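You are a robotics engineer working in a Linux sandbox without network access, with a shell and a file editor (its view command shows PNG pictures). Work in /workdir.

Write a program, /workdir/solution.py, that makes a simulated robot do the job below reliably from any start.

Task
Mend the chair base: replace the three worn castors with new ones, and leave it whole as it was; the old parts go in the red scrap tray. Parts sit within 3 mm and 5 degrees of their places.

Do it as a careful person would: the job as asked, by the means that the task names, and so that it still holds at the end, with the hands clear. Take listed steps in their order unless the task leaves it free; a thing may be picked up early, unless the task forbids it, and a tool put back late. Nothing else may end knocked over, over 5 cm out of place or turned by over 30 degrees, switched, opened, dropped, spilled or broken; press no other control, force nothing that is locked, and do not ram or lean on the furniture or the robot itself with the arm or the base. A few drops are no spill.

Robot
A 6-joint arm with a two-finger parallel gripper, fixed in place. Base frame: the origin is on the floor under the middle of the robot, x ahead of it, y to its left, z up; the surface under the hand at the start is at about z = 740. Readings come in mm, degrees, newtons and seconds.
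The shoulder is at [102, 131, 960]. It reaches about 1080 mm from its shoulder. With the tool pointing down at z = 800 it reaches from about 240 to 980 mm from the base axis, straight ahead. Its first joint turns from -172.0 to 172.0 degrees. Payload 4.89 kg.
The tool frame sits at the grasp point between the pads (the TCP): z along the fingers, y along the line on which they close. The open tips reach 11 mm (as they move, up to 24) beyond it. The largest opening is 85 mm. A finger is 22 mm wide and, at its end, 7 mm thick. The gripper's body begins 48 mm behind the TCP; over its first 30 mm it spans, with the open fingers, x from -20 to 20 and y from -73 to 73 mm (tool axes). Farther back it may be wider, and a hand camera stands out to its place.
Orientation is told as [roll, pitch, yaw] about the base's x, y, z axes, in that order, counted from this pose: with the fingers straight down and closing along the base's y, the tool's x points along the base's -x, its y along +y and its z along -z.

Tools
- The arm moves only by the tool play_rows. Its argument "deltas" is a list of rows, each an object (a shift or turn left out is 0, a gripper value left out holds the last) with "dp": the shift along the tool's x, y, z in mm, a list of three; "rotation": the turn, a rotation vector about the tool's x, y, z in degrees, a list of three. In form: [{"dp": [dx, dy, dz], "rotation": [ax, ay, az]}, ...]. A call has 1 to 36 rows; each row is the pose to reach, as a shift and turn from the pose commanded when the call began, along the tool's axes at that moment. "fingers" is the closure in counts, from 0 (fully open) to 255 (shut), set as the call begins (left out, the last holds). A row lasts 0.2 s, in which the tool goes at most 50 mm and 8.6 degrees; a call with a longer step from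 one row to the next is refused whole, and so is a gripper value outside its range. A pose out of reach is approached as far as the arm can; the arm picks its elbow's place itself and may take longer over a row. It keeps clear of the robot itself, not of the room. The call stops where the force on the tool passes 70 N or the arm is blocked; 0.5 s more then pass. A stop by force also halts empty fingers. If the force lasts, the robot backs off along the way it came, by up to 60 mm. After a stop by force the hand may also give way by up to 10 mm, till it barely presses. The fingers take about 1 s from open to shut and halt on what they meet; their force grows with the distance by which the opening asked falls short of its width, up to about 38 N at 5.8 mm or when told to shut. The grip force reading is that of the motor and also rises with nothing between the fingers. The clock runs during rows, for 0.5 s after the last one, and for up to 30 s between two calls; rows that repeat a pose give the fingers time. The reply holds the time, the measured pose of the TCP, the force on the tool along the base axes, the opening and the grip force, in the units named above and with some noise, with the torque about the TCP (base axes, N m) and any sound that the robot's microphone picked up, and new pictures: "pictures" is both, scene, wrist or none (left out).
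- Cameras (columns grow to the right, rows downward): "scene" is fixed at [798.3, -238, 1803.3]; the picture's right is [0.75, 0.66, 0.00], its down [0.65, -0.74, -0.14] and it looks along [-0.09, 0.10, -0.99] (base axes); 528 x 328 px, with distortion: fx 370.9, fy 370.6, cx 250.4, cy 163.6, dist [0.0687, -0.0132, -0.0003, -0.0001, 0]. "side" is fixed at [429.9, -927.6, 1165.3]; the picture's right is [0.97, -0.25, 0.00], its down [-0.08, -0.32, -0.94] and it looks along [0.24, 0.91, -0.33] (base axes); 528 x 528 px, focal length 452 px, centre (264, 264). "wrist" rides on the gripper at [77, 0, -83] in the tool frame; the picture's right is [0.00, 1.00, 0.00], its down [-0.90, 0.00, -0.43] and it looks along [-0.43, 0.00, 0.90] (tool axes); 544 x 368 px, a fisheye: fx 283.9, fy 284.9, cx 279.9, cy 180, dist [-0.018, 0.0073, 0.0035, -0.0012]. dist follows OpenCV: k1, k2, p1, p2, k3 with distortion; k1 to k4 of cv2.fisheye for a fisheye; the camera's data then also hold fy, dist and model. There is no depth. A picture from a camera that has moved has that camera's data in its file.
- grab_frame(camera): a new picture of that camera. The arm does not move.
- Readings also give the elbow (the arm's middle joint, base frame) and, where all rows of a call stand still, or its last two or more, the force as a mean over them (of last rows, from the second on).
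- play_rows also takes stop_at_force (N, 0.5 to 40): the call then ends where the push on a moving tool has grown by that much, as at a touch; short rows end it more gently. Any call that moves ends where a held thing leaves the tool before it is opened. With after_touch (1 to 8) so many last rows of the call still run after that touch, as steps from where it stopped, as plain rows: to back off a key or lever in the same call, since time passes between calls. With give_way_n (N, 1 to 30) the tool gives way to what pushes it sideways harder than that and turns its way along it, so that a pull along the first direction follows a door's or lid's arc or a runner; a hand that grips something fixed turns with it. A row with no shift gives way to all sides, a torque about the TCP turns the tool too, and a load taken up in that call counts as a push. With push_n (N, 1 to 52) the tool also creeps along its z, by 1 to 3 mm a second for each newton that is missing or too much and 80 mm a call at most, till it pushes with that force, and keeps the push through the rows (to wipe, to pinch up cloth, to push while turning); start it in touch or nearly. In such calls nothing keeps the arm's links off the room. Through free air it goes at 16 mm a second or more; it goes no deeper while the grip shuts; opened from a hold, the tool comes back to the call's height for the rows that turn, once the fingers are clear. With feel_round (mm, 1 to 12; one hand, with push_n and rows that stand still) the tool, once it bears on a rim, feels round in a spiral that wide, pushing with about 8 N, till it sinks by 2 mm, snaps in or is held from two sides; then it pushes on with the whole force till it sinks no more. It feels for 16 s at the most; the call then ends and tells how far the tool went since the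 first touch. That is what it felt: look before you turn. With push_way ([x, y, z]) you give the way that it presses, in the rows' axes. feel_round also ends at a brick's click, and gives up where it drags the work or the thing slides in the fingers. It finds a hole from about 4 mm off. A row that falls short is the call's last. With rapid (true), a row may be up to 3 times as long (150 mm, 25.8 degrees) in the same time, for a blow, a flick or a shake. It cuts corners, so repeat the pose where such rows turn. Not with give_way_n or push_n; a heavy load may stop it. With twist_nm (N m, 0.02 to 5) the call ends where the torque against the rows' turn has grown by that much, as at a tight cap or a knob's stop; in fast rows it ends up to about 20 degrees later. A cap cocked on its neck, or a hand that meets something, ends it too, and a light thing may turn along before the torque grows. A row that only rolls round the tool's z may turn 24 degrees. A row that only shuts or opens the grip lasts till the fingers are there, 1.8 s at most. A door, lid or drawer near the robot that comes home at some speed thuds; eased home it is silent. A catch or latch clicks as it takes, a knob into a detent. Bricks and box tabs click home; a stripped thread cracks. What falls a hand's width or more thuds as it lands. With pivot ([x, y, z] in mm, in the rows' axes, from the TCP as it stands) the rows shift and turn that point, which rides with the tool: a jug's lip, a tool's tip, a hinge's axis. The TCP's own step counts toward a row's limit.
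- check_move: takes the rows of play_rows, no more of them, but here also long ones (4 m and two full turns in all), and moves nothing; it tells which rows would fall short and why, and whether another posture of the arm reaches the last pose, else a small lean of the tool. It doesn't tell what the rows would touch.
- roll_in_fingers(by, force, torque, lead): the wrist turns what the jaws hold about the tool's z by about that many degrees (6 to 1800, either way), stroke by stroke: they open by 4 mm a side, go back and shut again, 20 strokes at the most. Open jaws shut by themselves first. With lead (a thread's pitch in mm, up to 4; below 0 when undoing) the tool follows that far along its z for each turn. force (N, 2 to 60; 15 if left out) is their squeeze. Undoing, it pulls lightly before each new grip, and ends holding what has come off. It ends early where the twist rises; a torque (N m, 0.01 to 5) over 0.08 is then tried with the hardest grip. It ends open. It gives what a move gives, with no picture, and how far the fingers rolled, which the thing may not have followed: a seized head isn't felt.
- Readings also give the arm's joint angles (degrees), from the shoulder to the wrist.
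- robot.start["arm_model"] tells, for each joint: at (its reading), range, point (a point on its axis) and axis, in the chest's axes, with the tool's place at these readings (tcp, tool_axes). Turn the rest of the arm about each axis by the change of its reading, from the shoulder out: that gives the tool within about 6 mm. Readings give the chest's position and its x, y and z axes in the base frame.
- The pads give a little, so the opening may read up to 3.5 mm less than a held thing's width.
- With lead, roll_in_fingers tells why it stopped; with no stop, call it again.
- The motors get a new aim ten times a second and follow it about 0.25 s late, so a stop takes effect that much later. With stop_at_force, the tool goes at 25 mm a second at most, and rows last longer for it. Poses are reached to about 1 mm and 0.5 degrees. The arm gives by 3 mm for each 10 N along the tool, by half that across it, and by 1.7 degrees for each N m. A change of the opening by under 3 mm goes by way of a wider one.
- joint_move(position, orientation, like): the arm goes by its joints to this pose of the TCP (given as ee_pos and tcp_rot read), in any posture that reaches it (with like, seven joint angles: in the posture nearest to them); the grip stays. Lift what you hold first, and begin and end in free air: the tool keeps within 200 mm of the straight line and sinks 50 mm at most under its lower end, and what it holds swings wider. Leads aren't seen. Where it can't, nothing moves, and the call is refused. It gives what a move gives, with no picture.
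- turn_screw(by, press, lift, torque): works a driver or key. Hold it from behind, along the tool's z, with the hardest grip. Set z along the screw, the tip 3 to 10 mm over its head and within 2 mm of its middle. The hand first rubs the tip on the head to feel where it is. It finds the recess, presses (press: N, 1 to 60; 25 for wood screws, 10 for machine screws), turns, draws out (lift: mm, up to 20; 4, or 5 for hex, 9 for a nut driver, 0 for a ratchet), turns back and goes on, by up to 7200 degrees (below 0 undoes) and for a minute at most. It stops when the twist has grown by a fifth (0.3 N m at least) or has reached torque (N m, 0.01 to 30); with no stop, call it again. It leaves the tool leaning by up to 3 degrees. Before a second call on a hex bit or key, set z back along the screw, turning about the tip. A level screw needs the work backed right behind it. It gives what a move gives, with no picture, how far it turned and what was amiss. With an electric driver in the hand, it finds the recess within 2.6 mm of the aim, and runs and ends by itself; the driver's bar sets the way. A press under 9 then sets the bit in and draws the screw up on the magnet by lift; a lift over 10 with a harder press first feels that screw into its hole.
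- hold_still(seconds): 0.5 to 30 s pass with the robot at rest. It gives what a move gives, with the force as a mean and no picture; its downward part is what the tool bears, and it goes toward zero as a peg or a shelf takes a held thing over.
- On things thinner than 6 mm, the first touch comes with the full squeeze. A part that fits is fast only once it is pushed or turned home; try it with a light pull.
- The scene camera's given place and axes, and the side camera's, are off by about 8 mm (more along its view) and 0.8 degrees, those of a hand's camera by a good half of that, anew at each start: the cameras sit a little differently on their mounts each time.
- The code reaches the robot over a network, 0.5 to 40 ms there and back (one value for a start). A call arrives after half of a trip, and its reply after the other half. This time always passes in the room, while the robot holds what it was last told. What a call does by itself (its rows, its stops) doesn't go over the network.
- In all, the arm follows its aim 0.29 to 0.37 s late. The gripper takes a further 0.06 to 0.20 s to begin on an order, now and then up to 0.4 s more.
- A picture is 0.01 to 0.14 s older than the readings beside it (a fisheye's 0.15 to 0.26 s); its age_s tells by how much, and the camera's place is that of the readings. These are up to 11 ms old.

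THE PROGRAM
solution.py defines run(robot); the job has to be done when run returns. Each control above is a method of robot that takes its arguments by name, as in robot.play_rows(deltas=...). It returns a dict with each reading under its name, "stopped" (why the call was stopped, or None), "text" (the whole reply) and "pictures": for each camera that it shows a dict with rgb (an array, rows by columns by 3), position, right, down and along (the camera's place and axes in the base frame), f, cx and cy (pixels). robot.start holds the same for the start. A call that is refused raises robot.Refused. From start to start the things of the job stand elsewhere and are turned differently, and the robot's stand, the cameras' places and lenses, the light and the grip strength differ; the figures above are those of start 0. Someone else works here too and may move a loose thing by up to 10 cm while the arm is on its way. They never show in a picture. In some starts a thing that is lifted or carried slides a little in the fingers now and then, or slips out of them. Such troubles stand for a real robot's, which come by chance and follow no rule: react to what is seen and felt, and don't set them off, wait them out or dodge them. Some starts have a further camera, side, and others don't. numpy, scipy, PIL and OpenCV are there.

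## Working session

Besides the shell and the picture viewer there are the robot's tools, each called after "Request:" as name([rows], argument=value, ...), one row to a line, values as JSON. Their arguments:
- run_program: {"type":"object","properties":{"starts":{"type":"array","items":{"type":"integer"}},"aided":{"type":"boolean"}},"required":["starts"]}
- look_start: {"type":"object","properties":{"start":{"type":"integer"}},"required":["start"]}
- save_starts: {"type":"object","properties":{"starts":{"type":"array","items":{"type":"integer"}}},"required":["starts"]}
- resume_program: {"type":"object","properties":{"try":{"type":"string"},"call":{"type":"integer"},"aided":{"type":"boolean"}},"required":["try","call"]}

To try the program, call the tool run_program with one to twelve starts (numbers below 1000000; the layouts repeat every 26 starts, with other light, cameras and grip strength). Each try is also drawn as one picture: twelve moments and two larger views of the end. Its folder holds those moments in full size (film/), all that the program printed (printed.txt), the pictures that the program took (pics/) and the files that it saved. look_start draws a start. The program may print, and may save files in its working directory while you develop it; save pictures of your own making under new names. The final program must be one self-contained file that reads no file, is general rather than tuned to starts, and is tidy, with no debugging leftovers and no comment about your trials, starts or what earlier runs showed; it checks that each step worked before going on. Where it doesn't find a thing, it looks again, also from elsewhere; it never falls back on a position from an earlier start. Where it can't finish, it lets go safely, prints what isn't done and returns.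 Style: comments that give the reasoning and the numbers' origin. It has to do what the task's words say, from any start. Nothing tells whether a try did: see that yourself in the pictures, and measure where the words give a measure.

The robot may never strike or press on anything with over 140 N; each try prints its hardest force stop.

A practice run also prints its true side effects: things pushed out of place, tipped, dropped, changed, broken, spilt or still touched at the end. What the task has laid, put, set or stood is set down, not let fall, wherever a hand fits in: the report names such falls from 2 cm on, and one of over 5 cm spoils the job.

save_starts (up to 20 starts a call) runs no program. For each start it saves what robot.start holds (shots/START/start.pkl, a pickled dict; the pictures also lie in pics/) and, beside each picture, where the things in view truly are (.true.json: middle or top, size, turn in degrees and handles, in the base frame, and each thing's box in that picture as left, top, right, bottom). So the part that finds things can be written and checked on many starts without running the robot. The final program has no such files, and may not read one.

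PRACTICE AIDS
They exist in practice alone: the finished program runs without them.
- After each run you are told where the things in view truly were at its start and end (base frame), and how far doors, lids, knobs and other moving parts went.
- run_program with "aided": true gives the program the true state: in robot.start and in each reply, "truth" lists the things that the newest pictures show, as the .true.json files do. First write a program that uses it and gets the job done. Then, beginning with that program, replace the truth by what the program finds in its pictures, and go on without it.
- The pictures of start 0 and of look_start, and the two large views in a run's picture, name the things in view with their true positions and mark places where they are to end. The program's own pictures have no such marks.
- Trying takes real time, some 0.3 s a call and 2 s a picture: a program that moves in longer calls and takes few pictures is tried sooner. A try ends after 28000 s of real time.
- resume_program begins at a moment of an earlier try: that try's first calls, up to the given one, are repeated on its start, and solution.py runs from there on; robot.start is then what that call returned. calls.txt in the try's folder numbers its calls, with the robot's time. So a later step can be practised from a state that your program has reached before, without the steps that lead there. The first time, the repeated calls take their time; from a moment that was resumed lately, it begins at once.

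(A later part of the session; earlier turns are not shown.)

```bash
cd /workdir; cat src/s6_plan*
```

```text
# ---------------------------------------------------------------- planning

Grip = collections.namedtuple('Grip', 'tool width cost back angle', defaults=(0, 0))    # tool: in the castor's frame
Plan = collections.namedtuple('Plan', 'cost grip opening way_out target way_in')
STAND_OFF = 60.0        # the hand comes in, and leaves, along its own axis over this length
HOVER = 50.0            # a carried castor pauses this far short of its place
LET_GO = 8              # the fingers open by this much to leave a castor
SURE = 0.9              # grips that cost less than this hold a castor steadily enough to fit it
# Ways to lay a castor down: axes, height, and a cost that grows as the stem points less downwards.
LYING = ([(lying(tilt, 0), height, cost) for (tilt, height), cost in zip(RESTS.items(), (0, 0.3, 1, 1.5))]
         + [(lying(0, 0, lean), CASTOR_WIDTH / 2, 0.6) for lean in (90, -90)])


@functools.lru_cache(maxsize=None)
def grips():
    """Ways to hold a castor. Across the wheels' faces is best, across the hood's two lips next.

    Across the treads or on the stem it may swivel, but those grips let the hand into tight corners.
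    """
    pinches = [(Y, 0 * Z, 46, 10, (0, 7, 14, 21), 0.0), (X, -3 * Z, 60, 10, (0, 6, 11), 0.55)]
    rims = np.concatenate([s.corners for s in NEW_SHAPE[:3]])
    for angle in range(0, 180, 15):
        across = turn(angle * Y) @ X
        low, high = (rims @ across).min(), (rims @ across).max()
        pinches += [(across, across * (low + high) / 2 + y * Y, 2 * round((high - low) / 2), 15, (0, 10), 1.0)
                    for y in (-19, 0, 19)]
        pinches += [(heading(angle), STEM_TIP + 10 * Z, 11, 15, (5, 16), 1.2)]
    found = []
    for closing, middle, width, step, backs, cost in pinches:
        first = unit(np.cross(closing, Y if abs(closing[1]) < 0.9 else X))
        for angle, side, back in itertools.product(range(0, 360, step), (1, -1), backs):
            along = turn(angle * closing) @ first
            tool = pose(middle - back * along, np.column_stack([np.cross(side * closing, along), side * closing, along]))
            # The pads, 22 mm wide and reaching 17 mm beyond the TCP, must cover part of a wheel.
            if abs(middle[1] + (14 - back) * along[1] * (middle[1] * along[1] < 0)) < 20:
                found.append(Grip(tool, width, cost + 0.3 * (back / 14) ** 2, back, angle))
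    gaps = [clearance(carried(g.tool[None], hand_balls(g.width + 8)), CASTOR_BULK)[0] for g in found]
    return [grip for grip, gap in zip(found, gaps) if gap > 1.5]


def tightness(gap):
    """The cost of passing this close; parts are placed to about 1 mm, so under 2 mm is ruled out."""
    return np.where(gap > 2, 1.5 * np.exp(-(np.maximum(gap, 2) - 2) / 2.5), np.inf)


def hides_stem(grip, camera):
    """The cost of a grip in which the hand camera cannot see the stem, and so misjudges a swivel."""
    eye = (grip.tool @ camera)[:3, 3]
    return 0.5 * np.isfinite(first_hit(NEW_SHAPE[:5], eye, unit(STEM_TIP + 6 * Z - eye)[None])[0])


def fits_after(poses, grip_of, ways):
    """For castors resting in the tray (in its frame): whether the second can be brought in after the first.

    Seen from above, one that lies there is a 55 x 46 mm block, 59 mm high, with a stem that reaches
    55 mm from the axle. It is given 3 mm all round, on a map of 3 mm cells.
    """
    columns, rows = np.arange(-144, 145, 3), np.arange(-69, 70, 3)
    cells = box(columns, rows, [0])
    taken, swept = np.zeros((2, len(poses), len(cells)), np.float32)
    for k, (T, grip, way) in enumerate(zip(poses, grip_of, ways)):
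        local = (cells - T[:3, 3]) @ turn(bearing(T[:3, 0]) * Z)
        taken[k] = ((abs(local[:, :2] - (2, 0)) < (30.5, 26)).all(1) | (abs(local[:, :2] - (40, 0)) < (18, 12)).all(1))
        hand = apply(T @ grip.tool, hand_balls(grip.width + LET_GO)[:, :3])
        both = np.concatenate([hand, apply(T, CASTOR_SKIN)])
        points = np.concatenate([both + far * way for far in (0, 15, 30, 45)] + [hand - 15 * (T @ grip.tool)[:3, 2]])
        points = points[(points[:, 2] < TRAY_FLOOR + 61) & (abs(points[:, :2]) < TRAY[:2]).all(1)]
        column, row = np.round((points[:, :2] - cells[0, :2]) / 3).astype(int).T
        swept[k, column * len(rows) + row] = 1
    return taken @ swept.T == 0


class Planner:
    """Chooses how to take a castor and where to bring it. Targets are castor poses with costs.

    For the castor in the hand, grip is the one by which it is held, and only the landing is left to choose.
    """

    def __init__(self, scene, castor, grip=None):
        self.scene, self.castor = scene, castor
        self.obstacles = scene.obstacles(castor)
        self.grip = grip
        self.grasps = None if grip is None else [(grip.cost, grip, None)]

    def least(self, tools, moves):
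        """The least gap of the hand over the moves, each a width, a rise and a way back along its axis."""
        gaps = np.full(len(tools), FAR)
        for width, rise, back in moves:
            ok = np.flatnonzero(gaps > 1)
            if len(ok):
                poses = pose(rise * Z) @ tools[ok] @ pose(-back * Z)
                gaps[ok] = np.minimum(gaps[ok], self.scene.arm.room(poses, width, self.obstacles, self.scene.table))
        return gaps

    def off_table(self, tools, width):
        """Which of the poses point downwards and keep the hand off the table: a quick first test."""
        ok = np.flatnonzero(tools[:, 2, 2] < -0.29)
        return ok[lowest(tools[ok], hand_balls(width)) > self.scene.table + 3]

    def coming_in(self, tools, width, opening):
        return self.least(tools, [(opening, 0, back) for back in np.linspace(0, STAND_OFF, 6)] + [(width, 0, 0)])

    def castor_gaps(self, poses, but_floor=False):
        """The castor's gap at each pose. The tray's floor is no obstacle to what is to rest on it."""
        floor = self.scene.table + TRAY_FLOOR + 1 if but_floor else 0
        return clearance(carried(poses, balls(CASTOR_SKIN, 0)), [s for s in self.obstacles if s.high[2] > floor])

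    def free_grasps(self):
        """The grips that the hand can get to, each with its cost and the opening to come in with."""
        if self.grasps is None:
            self.grasps = []
            for width in {grip.width for grip in grips()}:
                family = [grip for grip in grips() if grip.width == width]
                tools = self.castor.pose @ np.array([grip.tool for grip in family])
                costs = np.tile(self.scene.strain(tools) + [grip.cost for grip in family], (2, 1))
                # A wide opening forgives more, a narrow one needs less room.
                for row, more, penalty in ((0, 9, 0.2), (1, 20, 0)):
                    ok = np.isfinite(costs[0])
                    costs[row, ~ok] = np.inf
                    costs[row, ok] += penalty + tightness(self.coming_in(tools[ok], width, width + more))
                self.grasps += [(cost.min(), grip, width + (9, 20)[cost.argmin()])
                                for cost, grip in zip(costs.T, family) if np.isfinite(cost.min())]
        return self.grasps

    def way_out(self, tool, grip):
        """Stations on which the held castor comes free: up, back, or first sideways from under a leg."""
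        if self.grip is not None:
            return [self.scene.arm.aim]
        if self.scene.seat_of(self.castor) is not None:
            # The stem begins inside its socket, so only the hand's room counts.
            free = self.least(tool[None], [(grip.width, rise, 0) for rise in (15, 30, 45)])[0] > 2
            return [shifted(tool, 45 * Z)] if free else None
        lifted = shifted(tool, 3 * Z)
        ways = [[shifted(tool, 50 * Z)]] + [[lifted, shifted(lifted, 55 * unit(rise * Z - tool[:3, 2]))] for rise in (1, 0)]
        ways += [[lifted, shifted(lifted, far * heading(a)), shifted(lifted, far * heading(a) + 50 * Z)]
                 for far in (15, 30, 55) for a in range(0, 360, 30)]
        best = (1.0, None)
        for way in ways:
            path = self.scene.arm.kinematics.path([tool] + way, gap=6)
            gaps = self.castor_gaps(path @ inverse(grip.tool))
            # It may begin in touch with something, but has to come away from it.
            gone = np.linalg.norm(path[:, :3, 3] - tool[:3, 3], axis=1)
            spare = (gaps - np.minimum(gaps[0] - 4 + 0.15 * gone, 0)).min()
            if spare > best[0]:
                spare = min(spare, self.least(path, [(grip.width, 0, 0)]).min() - 0.5)
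                best = max(best, (spare, way), key=lambda pair: pair[0])
            if best[0] > 3.5:
                break
        return best[1]

    def setting_down(self, poses, grip):
        """For each target: the least gap in bringing the castor there and leaving, and the way it comes from.

        It comes straight down, or else along the hand's own axis, which gets it under a leg.
        """
        tools = poses @ grip.tool
        gaps = self.coming_in(tools, grip.width, grip.width + LET_GO)
        ways = np.tile(Z, (len(poses), 1))
        ok = np.flatnonzero(gaps > 2)
        if len(ok):
            down = self.least(tools[ok], [(grip.width, rise, 0) for rise in (15, 30, 45, 60)])
            slant = np.full(len(ok), FAR)
            for far in (20, 40, 60):
                down = np.minimum(down, 2 + self.castor_gaps(pose((far + 10) * Z) @ poses[ok]))
                slant = np.minimum(slant, self.castor_gaps(tools[ok] @ pose(-far * Z) @ inverse(grip.tool), True))
            # A stem has to go in upright.
            slanted = (slant > down) & (down < np.minimum(gaps[ok], 6)) & (poses[ok, 2, 2] < 0.99)
            gaps[ok] = np.minimum(gaps[ok], np.where(slanted, slant, down))
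            ways[ok[slanted]] = -tools[ok[slanted], :3, 2]
        return gaps, ways

    def landing(self, grip, targets, limit=np.inf):
        """The cost, pose and way in of the best target that this grip can bring a castor to."""
        poses, costs = targets
        tools = poses @ grip.tool
        ok = self.off_table(tools, grip.width + LET_GO)
        best = (limit, None, None)
        if len(ok) == 0:
            return best
        poses, tools = poses[ok], tools[ok]
        costs = costs[ok] + self.scene.strain(tools) + 0.02 * self.scene.effort(tools)
        order = np.argsort(costs)
        for first in range(0, min(len(order), 400), 25):
            some = order[first:first + 25]
            some = some[costs[some] < best[0] - 0.1]
            if len(some) == 0:
                break
            gaps, ways = self.setting_down(poses[some], grip)
            total = costs[some] + tightness(gaps)
            if total.min() < best[0]:
                best = (total.min(), poses[some[total.argmin()]], ways[total.argmin()])
        return best

    def plan(self, targets, extra=lambda grip: 0.0):
        """The cheapest grasp from which the castor gets to one of the targets; None if there is none."""
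        options = [(cost + extra(grip), grip, opening) for cost, grip, opening in self.free_grasps()]
        best = Plan(np.inf, None, None, None, None, None)
        for count, (cost, grip, opening) in enumerate(sorted(options, key=lambda option: option[0])):
            # The longer the search has gone on, the more a further option has to promise.
            if cost + targets[1].min(initial=np.inf) >= best.cost - 0.01 * count:
                break
            more, target, way_in = self.landing(grip, targets, best.cost - cost)
            way_out = None if target is None else self.way_out(self.castor.pose @ grip.tool, grip)
            if way_out and self.scene.route(way_out[-1], shifted(target, HOVER * way_in) @ grip.tool, grip.width,
                                            inverse(grip.tool), self.castor):
                best = Plan(cost + more, grip, opening, way_out, target, way_in)
        return best if best.grip else None

    def free_seats(self):
        taken = [self.scene.seat_of(c) for c in self.scene.castors if c is not self.castor]
        seats = [seat for seat in self.scene.seats if not any(seat is other for other in taken)]
        return np.array(seats).reshape(-1, 4, 4), np.zeros(len(seats))

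    def resting(self, places, costs, yaws, rests, gap):
        """Targets: the castor at rest on each place in each attitude, where nothing is within gap of it."""
        turned = np.array([pose(height * Z, turn(yaw * Z) @ axes) for axes, height, _ in rests for yaw in yaws])
        poses = (np.array([pose(p) for p in places]).reshape(-1, 1, 4, 4) @ turned).reshape(-1, 4, 4)
        costs = np.add.outer(costs, np.repeat([cost for *_, cost in rests], len(yaws))).ravel()
        gaps = self.castor_gaps(poses, True) - gap
        return poses[gaps > 0], costs[gaps > 0] + 0.5 * np.exp(-gaps[gaps > 0] / 4)

    def tray_places(self, rests, raised=0):
        tray = self.scene.tray
        places = box(np.arange(-102, 103, 8.5), np.arange(-32, 33, 8), [TRAY_FLOOR + raised])
        return self.resting(apply(tray.pose, places), np.zeros(len(places)),
                            bearing(tray.pose[:3, 0]) + np.arange(0, 360, 22.5), rests, 2.5)

    def packed(self, to_come):
        """Places on the tray's floor, stem down. Those that leave most choice to the castors to come cost least."""
        tray = self.scene.tray
        poses, costs = self.tray_places(LYING[:1])
        # How easily the hand gets to each place is judged with a few grips across the faces.
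        samples = [Grip(pose(axes=turn(angle * Y) @ turn(side * Z) @ Arm.DOWN) @ pose(-21 * Z), 46, 0)
                   for angle in (40, 20, 0, 70) for side in (0, 180)]
        ease, easiest, ways = np.zeros(len(poses)), np.zeros(len(poses), int), np.zeros((len(poses), 3))
        for k, grip in enumerate(samples):
            cost = costs + self.scene.strain(poses @ grip.tool)
            todo = np.flatnonzero(np.exp(-cost) > 2 * ease + 0.01)
            if len(todo):
                gaps, way = self.setting_down(poses[todo], grip)
                new = np.exp(-cost[todo] - tightness(gaps))
                better, todo = new > ease[todo], todo[new > ease[todo]]
                ease[todo], easiest[todo], ways[todo] = new[better], k, way[better]
        ok = ease > 0
        if to_come == 0 or not ok.any():
            return poses[ok], costs[ok]
        # then[i, j] weighs place j once i is taken; the sum over all sequels measures the choice left.
        then = ease[ok].astype(np.float32) * fits_after(
            inverse(tray.pose) @ poses[ok], [samples[k] for k in easiest[ok]], ways[ok] @ tray.pose[:3, :3])
        choice = then.sum(1) + 1e-3
        if to_come > 1:
            choice = 1e-3 * choice + ((then @ then.T) * then).sum(1)
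        return poses[ok], costs[ok] - 0.5 * np.log(choice / choice.max())

    def table_places(self):
        """Open places on the table, within easy reach, from which a castor can be taken anew."""
        places = self.scene.bare
        gaps = np.min([s.distance(places + height * Z) for s in self.obstacles for height in (20, 80, 140)], axis=0)
        reach = np.linalg.norm(places[:, :2], axis=1)
        costs = (np.maximum(95 - gaps, 0) / 30 + np.maximum(abs(reach - 620) - 130, 0) / 100
                 + np.linalg.norm(places - self.castor.place, axis=1) / 600)
        chosen = []
        for k in np.argsort(costs):
            if len(chosen) < 12 and all(np.linalg.norm(places[k] - places[other]) > 60 for other in chosen):
                chosen.append(k)
        rests = LYING
        if self.grip is not None:
            # Failing all else, it is let down just as it hangs in the upright hand.
            axes = Arm.DOWN @ self.grip.tool[:3, :3].T
            rests = rests + [(axes, -(CASTOR_SKIN @ axes[2]).min(), 5)]
        return self.resting(places[chosen], costs[chosen], np.arange(0, 360, 30), rests, 10)

    def stopovers(self):
        """Places on the table for a new castor, with the cost of getting it from there into a socket.

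        That is judged with every other grip of one depth; where none of them does, it takes a further stopover.
        """
        poses, costs = self.table_places()
        onward, seats = np.full(len(poses), 3.0), self.free_seats()
        for grip in [g for g in grips() if g.cost < SURE and g.back in (6, 7) and g.angle % 20 == 0]:
            cost = grip.cost + hides_stem(grip, self.scene.arm.camera) + self.landing(grip, seats, 3)[0]
            tools = poses @ grip.tool
            ok = self.off_table(tools, grip.width + 20)
            if cost < 3 and len(ok):
                total = cost + self.scene.strain(tools[ok])
                ok, total = ok[total < onward[ok] - 0.1], total[total < onward[ok] - 0.1]
                total += tightness(self.least(tools[ok], [(grip.width + 20, 0, 0), (grip.width + 20, 0, STAND_OFF)]))
                onward[ok] = np.minimum(onward[ok], total)
        return poses, costs + onward
```

```bash
cd /workdir; cat src/s7_job*
```

```text
# ---------------------------------------------------------------- the job

class Job:
    """Takes one castor after the other to where it belongs, and looks again after anything unexpected."""

    def __init__(self, robot):
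        self.arm = Arm(robot)
        self.scene = Scene(self.arm)
        self.grip = None        # the grip last taken, as it was planned
        self.refits = 0

    @property
    def holding(self):
        """The grip on the castor in the hand, as last measured; None for an empty hand."""
        return None if self.arm.held is None else self.grip._replace(tool=inverse(self.arm.held))

    def tool_for(self, T):
        return T @ inverse(self.arm.held)

    # ------------------------------------------------------------ moves

    def take(self, castor, plan, views):
        """Grasps a castor and brings it clear of its socket or of whatever lies round it."""
        arm, scene = self.arm, self.scene
        planned = castor.pose @ plan.grip.tool
        arm.fingers(plan.opening)
        scene.travel(planned @ pose(-STAND_OFF * Z))
        if views:
            scene.confirm(castor, views)
        tool = castor.pose @ plan.grip.tool
        outside = tool @ pose(-STAND_OFF * Z)
        try:
            arm.go([outside, tool], speed=25, guard=5)
            arm.settle(tool)
            arm.fingers(0)
            if abs(arm.width - plan.grip.width) > 4:
                raise Trouble(f'the fingers closed to {arm.width:.0f} mm, not to {plan.grip.width} mm')
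        except Trouble:
            scene.mishaps.append(tool)
            arm.fingers(plan.opening)
            arm.follow([outside], speed=25, guard=10)
            raise
        seated = scene.seat_of(castor) is not None
        scene.castors.remove(castor)
        scene.taken, self.grip = castor, plan.grip
        arm.held, arm.held_width = inverse(arm.pose) @ castor.pose, arm.width
        # A stem leaves its socket at about 10 N, and the fingers hold 35 N.
        if not arm.follow([T @ inverse(planned) @ arm.aim for T in plan.way_out], speed=25, guard=28 if seated else 10):
            scene.mishaps.append(tool)
            arm.follow([tool], speed=25, guard=10)
            self.let_go()
            raise Trouble('a castor did not come free')

    def let_go(self, lies_at=None):
        """Opens a little and backs away along the hand's axis."""
        arm, castor = self.arm, self.scene.taken
        castor.pose = arm.pose @ arm.held if lies_at is None else lies_at
        self.scene.castors.append(castor)
        arm.held = None
        arm.fingers(self.grip.width + LET_GO)
        arm.follow([arm.aim @ pose(-STAND_OFF * Z)], speed=25, guard=8)

    def deliver(self, target, way_in):
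        """Brings the held castor to its target. One that has slid too far for that stays in the hand."""
        arm, scene = self.arm, self.scene
        hover, to_tray = shifted(target, HOVER * way_in), scene.in_tray(target[:3, 3])
        if to_tray:
            scene.travel(*(self.tool_for(shifted(hover, far * way_in)) for far in (50, 25, 0)))
            scene.confirm_tray()
        scene.travel(self.tool_for(hover))
        scene.measure_held()
        gaps, ways = Planner(scene, scene.taken).setting_down(target[None], self.holding)
        if gaps[0] < 1 or np.isinf(scene.strain(self.tool_for(target)[None])[0]):
            return
        hover = shifted(target, HOVER * ways[0])
        scene.travel(self.tool_for(hover))
        if scene.seat_of(Body(target, NEW_SHAPE)) is not None:
            self.insert(target)
        else:
            self.set_down(target, ways[0])
            if to_tray:
                scene.measure(scene.taken)

    def set_down(self, target, way_in):
        """Lowers the castor until it touches, and leaves it there."""
        arm, scene = self.arm, self.scene
        hover = arm.aim
        touched = not (arm.follow([self.tool_for(shifted(target, 6 * way_in / way_in[2]))], speed=25, guard=4)
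                       and arm.follow([self.tool_for(shifted(target, way_in)), self.tool_for(shifted(target, -10 * Z))],
                                      speed=8, guard=2.5))
        raised = apply(target, CASTOR_SKIN)[:, 2].min() > scene.table + TRAY_FLOOR + 5
        if (arm.pose @ arm.held)[2, 3] > target[2, 3] + 12 or not (touched or raised):
            scene.mishaps.append(self.tool_for(target))
            arm.follow([hover], speed=25, guard=10)
            raise Trouble('a castor did not meet the ground where it should')
        self.let_go()

    def insert(self, seat):
        """Pushes the stem home. A castor that does not take is lifted out again and stays in the hand."""
        arm = self.arm
        hover, above = arm.aim, self.tool_for(shifted(seat, (STEM_DEPTH + 6) * Z))
        arm.sounds.clear()
        if arm.follow([above], speed=25, guard=6):
            arm.settle(above)
            # The aim lies 5 mm beyond the seat, for the arm's give under the 14 N.
            arm.follow([shifted(arm.aim, -(STEM_DEPTH + 11) * Z)], speed=8, guard=14)
            if 'snap' not in arm.sounds:
                arm.feel_in(16)
            if 'snap' in arm.sounds and self.stays():
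                return self.let_go(seat)
        self.scene.mishaps.append(self.tool_for(seat))
        arm.go([shifted(arm.aim, (hover[2, 3] - arm.aim[2, 3]) * Z)], speed=25, guard=45)

    def stays(self):
        """A light pull of 3 N, a third of what draws a stem out, in steps that add 3 N at most."""
        arm = self.arm
        height = arm.pose[2, 3]
        while arm.force[2] > -3 and arm.pose[2, 3] < height + 4:
            arm.play([shifted(arm.aim, max(0.5, 0.15 * arm.force[2]) * Z)] * 2)
        return arm.force[2] <= -3

    # ------------------------------------------------------------ choices

    def plan_worn(self, castor, to_come):
        """Onto the tray's floor if there is room, else as low over it as can be, else aside to be taken anew."""
        planner = Planner(self.scene, castor, self.holding)
        # A grip that may swivel is only for a castor which lies so that no other gets at it.
        unsure = np.inf if self.scene.seat_of(castor) is not None else 0 if self.holding else 3
        for targets in [lambda: planner.packed(to_come), lambda: planner.tray_places(LYING),
                        *(functools.partial(planner.tray_places, LYING[:2], raised) for raised in (14, 28, 42)),
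                        planner.table_places]:
            plan = planner.plan(targets(), lambda grip: (
                0.6 * hides_stem(grip, self.arm.camera) if grip.cost < SURE else unsure))
            if plan:
                return plan
        return None

    def plan_new(self, castor):
        """Straight into a socket if that goes well, else by way of an open place on the table."""
        planner = Planner(self.scene, castor, self.holding)
        plans = [planner.plan(planner.free_seats(), lambda grip: (
            hides_stem(grip, self.arm.camera) if grip.cost < SURE else np.inf))]
        if plans[0] is None or plans[0].cost > 1.8:
            plans.append(planner.plan(planner.stopovers(), lambda grip: 0.6))
        return min(filter(None, plans), key=lambda plan: plan.cost, default=None)

    def most_urgent(self, loose):
        """The new castor to take next: one that is easy now, or that filled sockets would fence in."""
        def cost(castor):
            plan = self.plan_new(castor)
            if plan is None:
                return np.inf
            now, later = Planner(self.scene, castor), Planner(self.scene, castor)
            later.obstacles += [s for seat in later.free_seats()[0] for s in placed(CASTOR_BULK, seat)]
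            now, later = (min([cost for cost, *_ in planner.free_grasps()], default=5) for planner in (now, later))
            return plan.cost - 5 * (later - now)

        return min(loose, key=cost) if len(loose) > 1 else loose[0]

    def step(self):
        """Moves one castor; False if there is none left to move."""
        scene = self.scene
        worn = [c for c in scene.castors if c.worn and not scene.in_tray(c.place)]
        loose = [c for c in scene.castors if not c.worn and scene.seat_of(c) is None]
        askew = [c for c in scene.castors if not c.worn and c not in loose and not scene.sits_well(c)]
        if self.holding:
            castor = scene.taken
            castor.pose = self.arm.pose @ self.arm.held
        elif worn:
            castor = min(worn, key=lambda c: np.linalg.norm(c.place - scene.tray.place))
        elif loose and len(scene.castors) - len(loose) - sum(c.worn for c in scene.castors) < len(scene.seats):
            castor = self.most_urgent(loose)
        elif askew and self.refits < 2:
            castor = askew[0]
            self.refits += 1
        else:
            return False
        views = [] if self.holding or scene.seat_of(castor) is not None else scene.measure(castor)
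        plan = self.plan_worn(castor, sum(c is not castor for c in worn)) if castor.worn else self.plan_new(castor)
        if plan is None:
            raise Trouble('no way was found to move a castor')
        if not self.holding:
            self.take(castor, plan, views)
        self.deliver(plan.target, plan.way_in)
        return True

    def work(self):
        """Goes on until a fresh look finds nothing left to do, or too much has gone wrong."""
        fresh, stale, troubles = False, True, 0
        for _ in range(60):
            try:
                if stale:
                    self.scene.take_stock()
                    fresh, stale = True, False
                if self.step():
                    fresh = False
                elif fresh:
                    return
                else:
                    stale = True
            except Trouble as trouble:
                print(f'Looking again: {trouble}.')
                stale, troubles = True, troubles + 1
                if troubles > 14:
                    return

    def finish(self):
        """Leaves the hand empty and clear, and tells what is not done."""
        arm, scene = self.arm, self.scene
        try:
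            if self.holding:
                arm.follow([shifted(arm.aim, (scene.table - arm.aim[2, 3]) * Z)], speed=25, guard=4)
                self.let_go()
            if arm.aim[2, 3] < scene.table + 200:
                scene.travel(*(shifted(arm.aim, rise * Z) for rise in (200, 120, 60)))
        except Trouble as trouble:
            print(f'The hand may not be clear: {trouble}.')
        fitted_count = sum(not c.worn and scene.sits_well(c) for c in scene.castors)
        scrapped = sum(c.worn and scene.in_tray(c.place) for c in scene.castors) if scene.tray else 0
        if fitted_count < 5:
            print(f'Not done: {5 - fitted_count} of the five sockets lack a sound castor that sits well.')
        if scrapped < 3:
            print(f'Not done: {3 - scrapped} of the three worn castors are not in the scrap tray.')
        if fitted_count == 5 and scrapped == 3:
            print('Done: the base has five sound castors, and the three worn ones lie in the scrap tray.')


def run(robot):
    job = Job(robot)
    try:
        job.work()
    finally:
        job.finish()
```

```bash
cd /workdir; cat src/s5_scene*
```

```text
# ---------------------------------------------------------------- the work place

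class Scene:
    """What is known of the table and the things on it, and the moves that look at them."""

    def __init__(self, arm):
        self.arm = arm
        self.stand = placed(STAND, pose(arm.kinematics.base))
        self.base = self.tray = self.rack = None
        self.castors = []       # all castors but the one in the hand
        self.taken = None       # the castor last taken; it is in the hand while arm.held is set
        self.seats = []         # the pose of each socket's castor as it was found
        self.worn_count = 0
        self.top = None         # the space over the table
        self.bare = None        # open places on the table
        self.mishaps = []       # tool poses at which something went wrong

    @property
    def table(self):
        return TABLE if self.base is None else self.base.place[2]

    def seat_of(self, castor):
        """The seat whose socket the castor's stem stands in, or None."""
        tip = apply(castor.pose, STEM_TIP)
        return next((s for s in self.seats if np.linalg.norm(apply(s, STEM_TIP) - tip) < STEM_DEPTH), None)

    def sits_well(self, castor):
        """Within the task's 3 mm and 5 degrees of its seat, less what a measurement may be off."""
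        seat = self.seat_of(castor)
        return seat is not None and bool(np.less(apart(castor.pose, seat), (2.5, 4)).all())

    def in_tray(self, place):
        """Whether a castor with its axle at this place lies in the tray, and not on its rim."""
        return bool((abs(apply(inverse(self.tray.pose), place)) < TRAY + (-15, -15, 20)).all())

    def missing(self, shape):
        """How many such castors are not accounted for."""
        known = self.castors + [self.taken] * (self.arm.held is not None)
        return (len(self.seats) if shape is NEW_SHAPE else self.worn_count) - sum(c.shape is shape for c in known)

    def bodies(self, skip=None):
        return [b for b in (self.base, self.tray, self.rack, *self.castors) if b is not None and b is not skip]

    def solids(self, skip=None):
        """What hides things. The tray is open, so its walls stand in for its outline."""
        walls = [Solid(s.corners, Solid.WARM, s.faces) for s in self.tray.obstacles()] if self.tray else []
        return self.stand + [s for b in self.bodies(skip) for s in (walls if b is self.tray else b.solids())]

    def obstacles(self, skip=None):
        return self.stand[:2] + [s for b in self.bodies(skip) for s in b.obstacles()]

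    def room(self, poses):
        return self.arm.room(poses, self.arm.width, self.obstacles(), self.table, self.arm.held)

    def strain(self, tools):
        """A cost for each tool pose: for leaning, for nearness to a joint's limit or a mishap, and for straying.

        The room is known to be free only over the table, so the wrist is best kept within 560 mm of
        the hub. A cost of 1 is about what a second grasp is worth.
        """
        _, spare, links = self.arm.kinematics.solve(tools)
        lean = np.degrees(np.arccos(np.clip(-tools[:, 2, 2], -1, 1)))
        wrist = links[:, :5]
        stray = (np.linalg.norm(wrist[..., :2] - self.base.place[:2], axis=2) + wrist[..., 3]).max(1)
        cost = 0.5 * (lean / 55) ** 2 + np.maximum(12 - spare, 0) / 15 + np.maximum(stray - 560, 0) / 15
        for T in self.mishaps:
            near = np.linalg.norm(tools[:, :3, 3] - T[:3, 3], axis=1) < 25
            cost += 0.7 * near * (tools[:, :3, 2] @ T[:3, 2] > 0.93) * (abs(tools[:, :3, 1] @ T[:3, 1]) > 0.93)
        return np.where((spare > 4) & (lean < 73), cost, np.inf)

    def effort(self, tools):
        """Roughly the seconds that it takes to get to each of the poses."""
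        q = self.arm.kinematics.solve(np.concatenate([[self.arm.aim], tools]))[0]
        distance = np.linalg.norm(tools[:, :3, 3] - self.arm.aim[:3, 3], axis=1)
        return np.maximum(abs(q[1:] - q[0]).max(1) / 40, distance / 200)

    def route(self, start, goal, width, held=None, skip=None, clearances=(18, 11)):
        """A way from start to goal, or None: the stations in the open, from the first to the last.

        An end that lies close to something is joined to the open by a straight line.
        """
        room = functools.partial(self.arm.room, width=width, solids=self.obstacles(skip), table=self.table, held=held)
        if room([goal])[0] < 0:
            return None

        def exits(T):
            gap = room([T])[0]
            if gap > 20:
                return [T]
            found = []
            for way in (Z, -T[:3, 2], unit(Z - T[:3, 2])):
                line = [shifted(T, far * way) for far in range(8, 161, 8)]
                gaps = room(line)
                gaps = gaps[np.minimum.accumulate(gaps) > min(gap - 1.5, 4)]
                if len(gaps):
                    end = np.minimum(gaps, 21).argmax()
                    found.append((min(gaps[end], 21) + gaps[:end + 1].min() / 10, line[end]))
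            return [T for _, T in sorted(found, key=lambda pair: -pair[0])] + [T]

        def free(way, clear):
            path = self.arm.kinematics.path(way)
            # Loose things may have been moved, so away from its ends the way stays above them all.
            floor = np.min([T[2, 3] - 1 + 0.5 * np.linalg.norm(path[:, :2, 3] - T[:2, 3], axis=1)
                            for T in (way[0], way[-1])], axis=0)
            return (path[:, 2, 3] >= np.minimum(floor, self.table + 118)).all() and room(path).min() > clear

        def over(a, b):
            low, high = sorted((a[2, 3], b[2, 3]))
            yield [a, b]
            for height in sorted([high, *(h for h in self.table + np.arange(120, 400, 30) if h > low + 10)]):
                yield [a] + [shifted(T, max(height - T[2, 3], 0) * Z) for T in (a, b)] + [b]

        def inwards(ends, clear):
            hub = self.base.place if self.base else goal[:3, 3]
            inward = unit((self.arm.kinematics.base - hub) * (1, 1, 0))
            middle = pose(hub * (1, 1, 0) + 60 * inward + (self.table + 260) * Z,
                          turn(bearing(-inward) * Z) @ Arm.DOWN)
            steps = np.random.default_rng(0).uniform((-70, -70, 0, -15, -15, 0), (70, 70, 110, 15, 15, 0), (40, 6))
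            ways = ([T, nudged(T, step), middle] for step in [np.zeros(6), *steps] for T in ends)
            return next((way for way in ways if free(way, clear)), None)

        starts, goals = exits(start), exits(goal)
        for clear in clearances:
            firsts, lasts = ([T for T, gap in zip(ends, room(ends)) if gap > clear] for ends in (starts, goals))
            for a, b in itertools.product(firsts[:2], lasts[:2]):
                for way in over(a, b):
                    if free(way, clear):
                        return way
            # At the end of its reach the arm cannot rise, so there the way leads in over the base first.
            there = lasts and inwards(firsts, clear)
            back = there and inwards(lasts, clear)
            if back:
                return there + back[1::-1]
        return None

    def travel(self, *goals):
        """Goes to the first of the goals to which there is a free way.

        It feels its way where things are near, and from 90 mm over the table down, where a thing
        that someone has moved could be.
        """
        arm = self.arm
        for goal in goals:
            way = self.route(arm.aim, goal, arm.width, arm.held, clearances=(18, 11, 6))
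            if way is None:
                continue
            if way[0] is not arm.aim:
                arm.go(way[:1], speed=25, guard=10)
            path = arm.kinematics.path(way)
            last = max(np.flatnonzero(lowest(path, arm.balls(arm.width, arm.held)) > self.table + 90), default=0)
            if last > 0:
                arm.go(path[1:last + 1], speed=200 if arm.held is None else 140)
            if last < len(path) - 1 or way[-1] is not goal:
                arm.go([*path[last + 1:], goal], speed=25, guard=10)
            return
        raise Trouble('there is no free way')

    # ------------------------------------------------------------ looking

    def view(self, of_held=False):
        view = self.arm.view(of_held=of_held)
        view.white = table_colour(view, self.base)
        return view

    def viewpoints(self, target, distance):
        """Tool poses, clear of everything, from which the hand camera faces the target."""
        ways = [Z] + [np.cos(np.radians(e)) * heading(a) + np.sin(np.radians(e)) * Z
                      for e, step in ((75, 45), (60, 30), (47, 20), (35, 20)) for a in range(0, 360, step)]
        cameras = []
        for way in ways:
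            for angle in range(0, 360, 30):
                right = unit(np.cross(-way, np.cross(heading(angle), -way)))
                # The target sits 8 degrees above the picture's middle, away from the fingers.
                axes = np.column_stack([right, np.cross(-way, right), -way]) @ turn(-8 * X)
                cameras.append(pose(target + distance * way, axes))
        cameras = np.array(cameras)
        tools = cameras @ inverse(self.arm.camera)
        ok = (tools[:, 2, 2] < -0.6) & (tools[:, 2, 3] > self.table + 112) & (self.strain(tools) < 0.9)
        if ok.any():
            ok[ok] = self.room(tools[ok]) > 24
        return tools[ok], cameras[ok]

    def look_from(self, tools, merits):
        """A picture from the best of the poses that can be got to."""
        self.travel(*tools[np.argsort(-merits)[:8]])
        return self.view()

    def look_round(self, target, count, distance=230, skip=None, views=()):
        """More pictures of the target, from well-spread directions in which little hides it."""
        views = list(views)
        tools, cameras = (np.concatenate(part) for part in
                          zip(*(self.viewpoints(target, distance + more) for more in (0, 70))))
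        if len(tools) == 0:
            return self.look_round(target, count, distance + 140, skip, views) if distance < 450 else views
        eyes, each = np.unique(cameras[:, :3, 3].round(), axis=0, return_inverse=True)
        solids = self.solids(skip)
        dark = [s for s in solids if s.tone in (Solid.DARK, None)]
        points = target + np.concatenate([box(*[(-22, 0, 22)] * 3), lathe([(42, 0)], sides=8)])
        shown = []
        for eye in eyes:
            rays, far = unit(points - eye), np.linalg.norm(points - eye, axis=1)
            free, on_dark = first_hit(solids, eye, rays) > far - 15, np.isfinite(first_hit(dark, eye, rays))
            shown.append(np.mean(free * (1 - 0.7 * on_dark)) * (distance / far.mean()) ** 0.5)
        ways = unit(cameras[:, :3, 3] - target)
        for _ in range(count):
            nearest = np.max([ways @ unit(v.eye - target) for v in views] or [0 * ways[:, 0]], axis=0)
            spread = np.minimum(np.degrees(np.arccos(np.clip(nearest, -1, 1))) / 50, 1)
            views.append(self.look_from(tools, np.array(shown)[each.ravel()] * spread - 0.04 * self.effort(tools)))
        return views

    def overview(self, turned=0.0):
        """A picture from above each gap between the legs, or above each leg if turned by 36.

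        The hand faces outwards for each, which shows the table's rim and the camera's mounting error.
        """
        views = []
        far_side = bearing(self.base.place)
        for angle in far_side + np.sort((bearing(self.base.pose[:3, 0]) + 36 + turned - far_side + 72 * np.arange(5)) % 360):
            out = heading(angle)
            target = self.base.place + 210 * out
            tools, cameras = self.viewpoints(target, 400)
            if len(tools):
                steep = unit(cameras[:, :3, 3] - target) @ unit(Z + 0.2 * out)
                views.append(self.look_from(tools, 4 * steep - cameras[:, :3, 1] @ out - 0.03 * self.effort(tools)))
        return views

    def find_base(self):
        """Finds the chair base in the fixed camera, and makes sure of it from above."""
        for aside in (0, 1, -1):
            if aside:
                # The arm may have hidden it.
                self.base = None
                self.travel(pose(480 * heading(55 * aside) + (TABLE + 380) * Z, turn(55 * aside * Z) @ Arm.DOWN))
            for _, T in find_star(self.arm.view('scene'), (0, 0), 1200, TABLE, 2):
                self.base = Body(T, BASE_SHAPE)
                tools, cameras = self.viewpoints(T[:3, 3], 460)
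                if len(tools) == 0:
                    continue
                view = self.look_from(tools, -3 * cameras[:, 2, 2] - 0.03 * self.effort(tools))
                self.base.pose = find_star(view, T[:3, 3], 330, TABLE)[0][1]
                fit([self.base], [view], [], (8, 5, 3), ON_TABLE)
                share, count = support(self.base, [view], [], 2.5)
                if share > 0.45 and count > 150:
                    return view
        raise Trouble('the chair base was not found')

    def find_all_seated(self, views):
        places = apply(self.base.pose, [LEG_LENGTH * heading(72 * k) + SEATED * Z for k in range(5)])
        return [c for c in (find_seated(place, views, self.base.solids()) for place in places) if c is not None]

    def survey(self):
        """Measures the base and the hand camera's mount together, and notes how each castor sits."""
        views = [self.find_base()] + self.overview()
        for turned in (36, 18, None):
            fit([self.base], views, [], (6, 4, 3, 2), UPRIGHT, True)
            self.castors = self.find_all_seated(views)
            if len(self.castors) == 5 and sum(c.worn for c in self.castors) == 3:
                break
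            if turned is None:
                raise Trouble('three worn and two good castors were not made out on the base')
            views += self.overview(turned)
        # From above, height cannot be told from the camera's offset; slanting close views settle it.
        nearest = min(self.castors, key=lambda c: np.linalg.norm(c.place[:2]))
        views += self.look_round(nearest.place - 20 * Z, 3, 220, nearest)
        fit([self.base] + self.castors, views, [], (4, 3, 2, 2), UPRIGHT, True)
        for castor in self.castors:
            # The socket's place is known better from the whole base than from one castor.
            angle = bearing(apply(inverse(self.base.pose), apply(castor.pose, STEM_TIP)))
            socket = apply(self.base.pose, LEG_LENGTH * heading(72 * round(angle / 72)) + SEATED * Z)
            self.seats.append(pose(socket, castor.pose[:3, :3]) @ pose(-STEM_X * X))
        self.worn_count = sum(c.worn for c in self.castors)
        self.top = find_top(views, self.base.place, self.solids())
        return views

    def take_stock(self):
        """Finds everything anew. Where something is missing, it looks from above the legs as well."""
        views = self.overview() if self.seats else self.survey()
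        self.check_seats(views)
        grid = plane(self.base.place, 660, 6, self.table)
        for again in (False, True):
            if again:
                views += self.overview(36)
            self.tray = self.rack = None
            self.tray, self.rack = [find_block(views, grid, self.top, self.solids(), *looks) for looks in (
                (is_red, TRAY, TRAY_SHAPE, TRAY_BULK), (is_wood, RACK, RACK_SHAPE, None))]
            self.find_loose(views, grid)
            if self.tray and self.rack and self.missing(NEW_SHAPE) <= 0 and self.missing(WORN_SHAPE) <= 0:
                break
        if self.tray is None:
            raise Trouble('the tray was not found')
        grid = grid[::4, ::4]
        share, seen = colour_map(views, grid, is_bare, self.solids())
        self.bare = grid[(share > 0.6) & (seen > 1) & (self.top.distance(grid) < -70)
                         & (np.linalg.norm(grid - self.base.place, axis=-1) < 440)]

    def check_seats(self, views):
        """Finds what each socket holds; it takes a closer look at whatever is not as expected."""
        for seat in self.seats:
            place = apply(seat, STEM_X * X)
            known = next((c for c in self.castors if self.seat_of(c) is seat), None)
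            seen = find_seated(place, views, self.base.solids())
            if (known or seen) and not (known and seen and seen.worn == known.worn and self.sits_well(seen)):
                seen = find_seated(place, views + self.look_round(place, 3, skip=known), self.base.solids(), (0, 7, 14))
            self.castors = [c for c in self.castors + [seen] if c is not known and c is not None]

    def seeing(self, views, place):
        return [view for view in views if view.sees(place[None], self.base.solids())[0]]

    def find_loose(self, views, grid):
        """Finds the loose castors: where they were, where the pictures suggest one, and where one was lost."""
        lost = []
        for castor in [c for c in self.castors if self.seat_of(c) is None]:
            solids = in_line(self.solids(castor), views, castor.place)
            worth, seen = fitted(castor.shape, castor.pose, views, solids, self.table)
            if worth > 0.65:
                castor.pose = seen.pose
            else:
                self.castors.remove(castor)
                lost.append(castor)
        for shape in (NEW_SHAPE, WORN_SHAPE):
            tried = []
            while self.missing(shape) > 0 and len(tried) < 8:
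                places = itertools.chain(itertools.islice(spots(shape, views, grid, self.top, self.solids()), 6),
                                         (c.place for c in lost if c.shape is shape))
                done = tried + [c.place for c in self.castors]
                spot = next((p for p in places if cdist([p], done).min(initial=np.inf) > 32), None)
                if spot is None:
                    break
                tried.append(spot)
                near = self.seeing(views, spot)
                worth, castor = find_castor(shape, spot, near, self.solids(), self.table) if len(near) > 2 else (0, None)
                if worth < 0.7:
                    worth, castor = find_castor(shape, spot, near + self.look_round(spot, 3), self.solids(), self.table)
                if worth > 0.55 and cdist([castor.place], [c.place for c in self.castors]).min(initial=np.inf) > 35:
                    self.castors.append(castor)

    def measure(self, castor):
        """Measures a loose castor from close by, and returns the pictures."""
        views = []
        for count, enough in ((2, 0.7), (1, 0.65), (1, 0.55)):
            views = self.look_round(castor.place, count, skip=castor, views=views)
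            worth, seen = find_castor(castor.shape, castor.place, views, self.solids(castor), self.table, castor.pose)
            if worth > enough:
                castor.pose = seen.pose
                return views
            if worth < 0.3:
                break
        raise Trouble('a castor is not where it was expected')

    def confirm(self, castor, views):
        """A last look before the hand closes in on a loose castor, since it may have been moved."""
        view = self.view()
        solids = in_line(self.solids(castor), [view], castor.place)
        share, count = support(castor, [view], solids)
        if share < 0.4 and count > 30:
            raise Trouble('a castor is no longer where it was')
        fit([castor], views + [view], self.solids(castor), (3, 2))

    def confirm_tray(self):
        """The same for the tray: its outline is there, and it is red within."""
        view = self.view()
        others = [s for b in self.bodies(self.tray) for s in b.solids()]
        within = apply(self.tray.pose, box(np.arange(-130, 131, 10), np.arange(-55, 56, 10), [TRAY[2]]))
        within = within[view.sees(within)]
        within = within[np.isinf(first_hit(others, view.eye, unit(within - view.eye)))]
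        red = is_red(view.sample(view.rgb, view.pixels(within)) / view.white)
        share, count = support(self.tray, [view], others, 3)
        if (share < 0.55 and count > 40) or (~red).sum() > 0.3 * len(red) + 5:
            raise Trouble('the tray is no longer where it was')

    def measure_held(self):
        """Finds how the castor sits between the fingers, where it may have slid."""
        castor, view, tool = self.taken, self.view(of_held=True), self.arm.pose
        castor.pose = tool @ self.arm.held
        share = find_held(castor, view, tool, in_line(self.solids(), [view], castor.place))
        self.arm.held = inverse(tool) @ castor.pose
        return share
```

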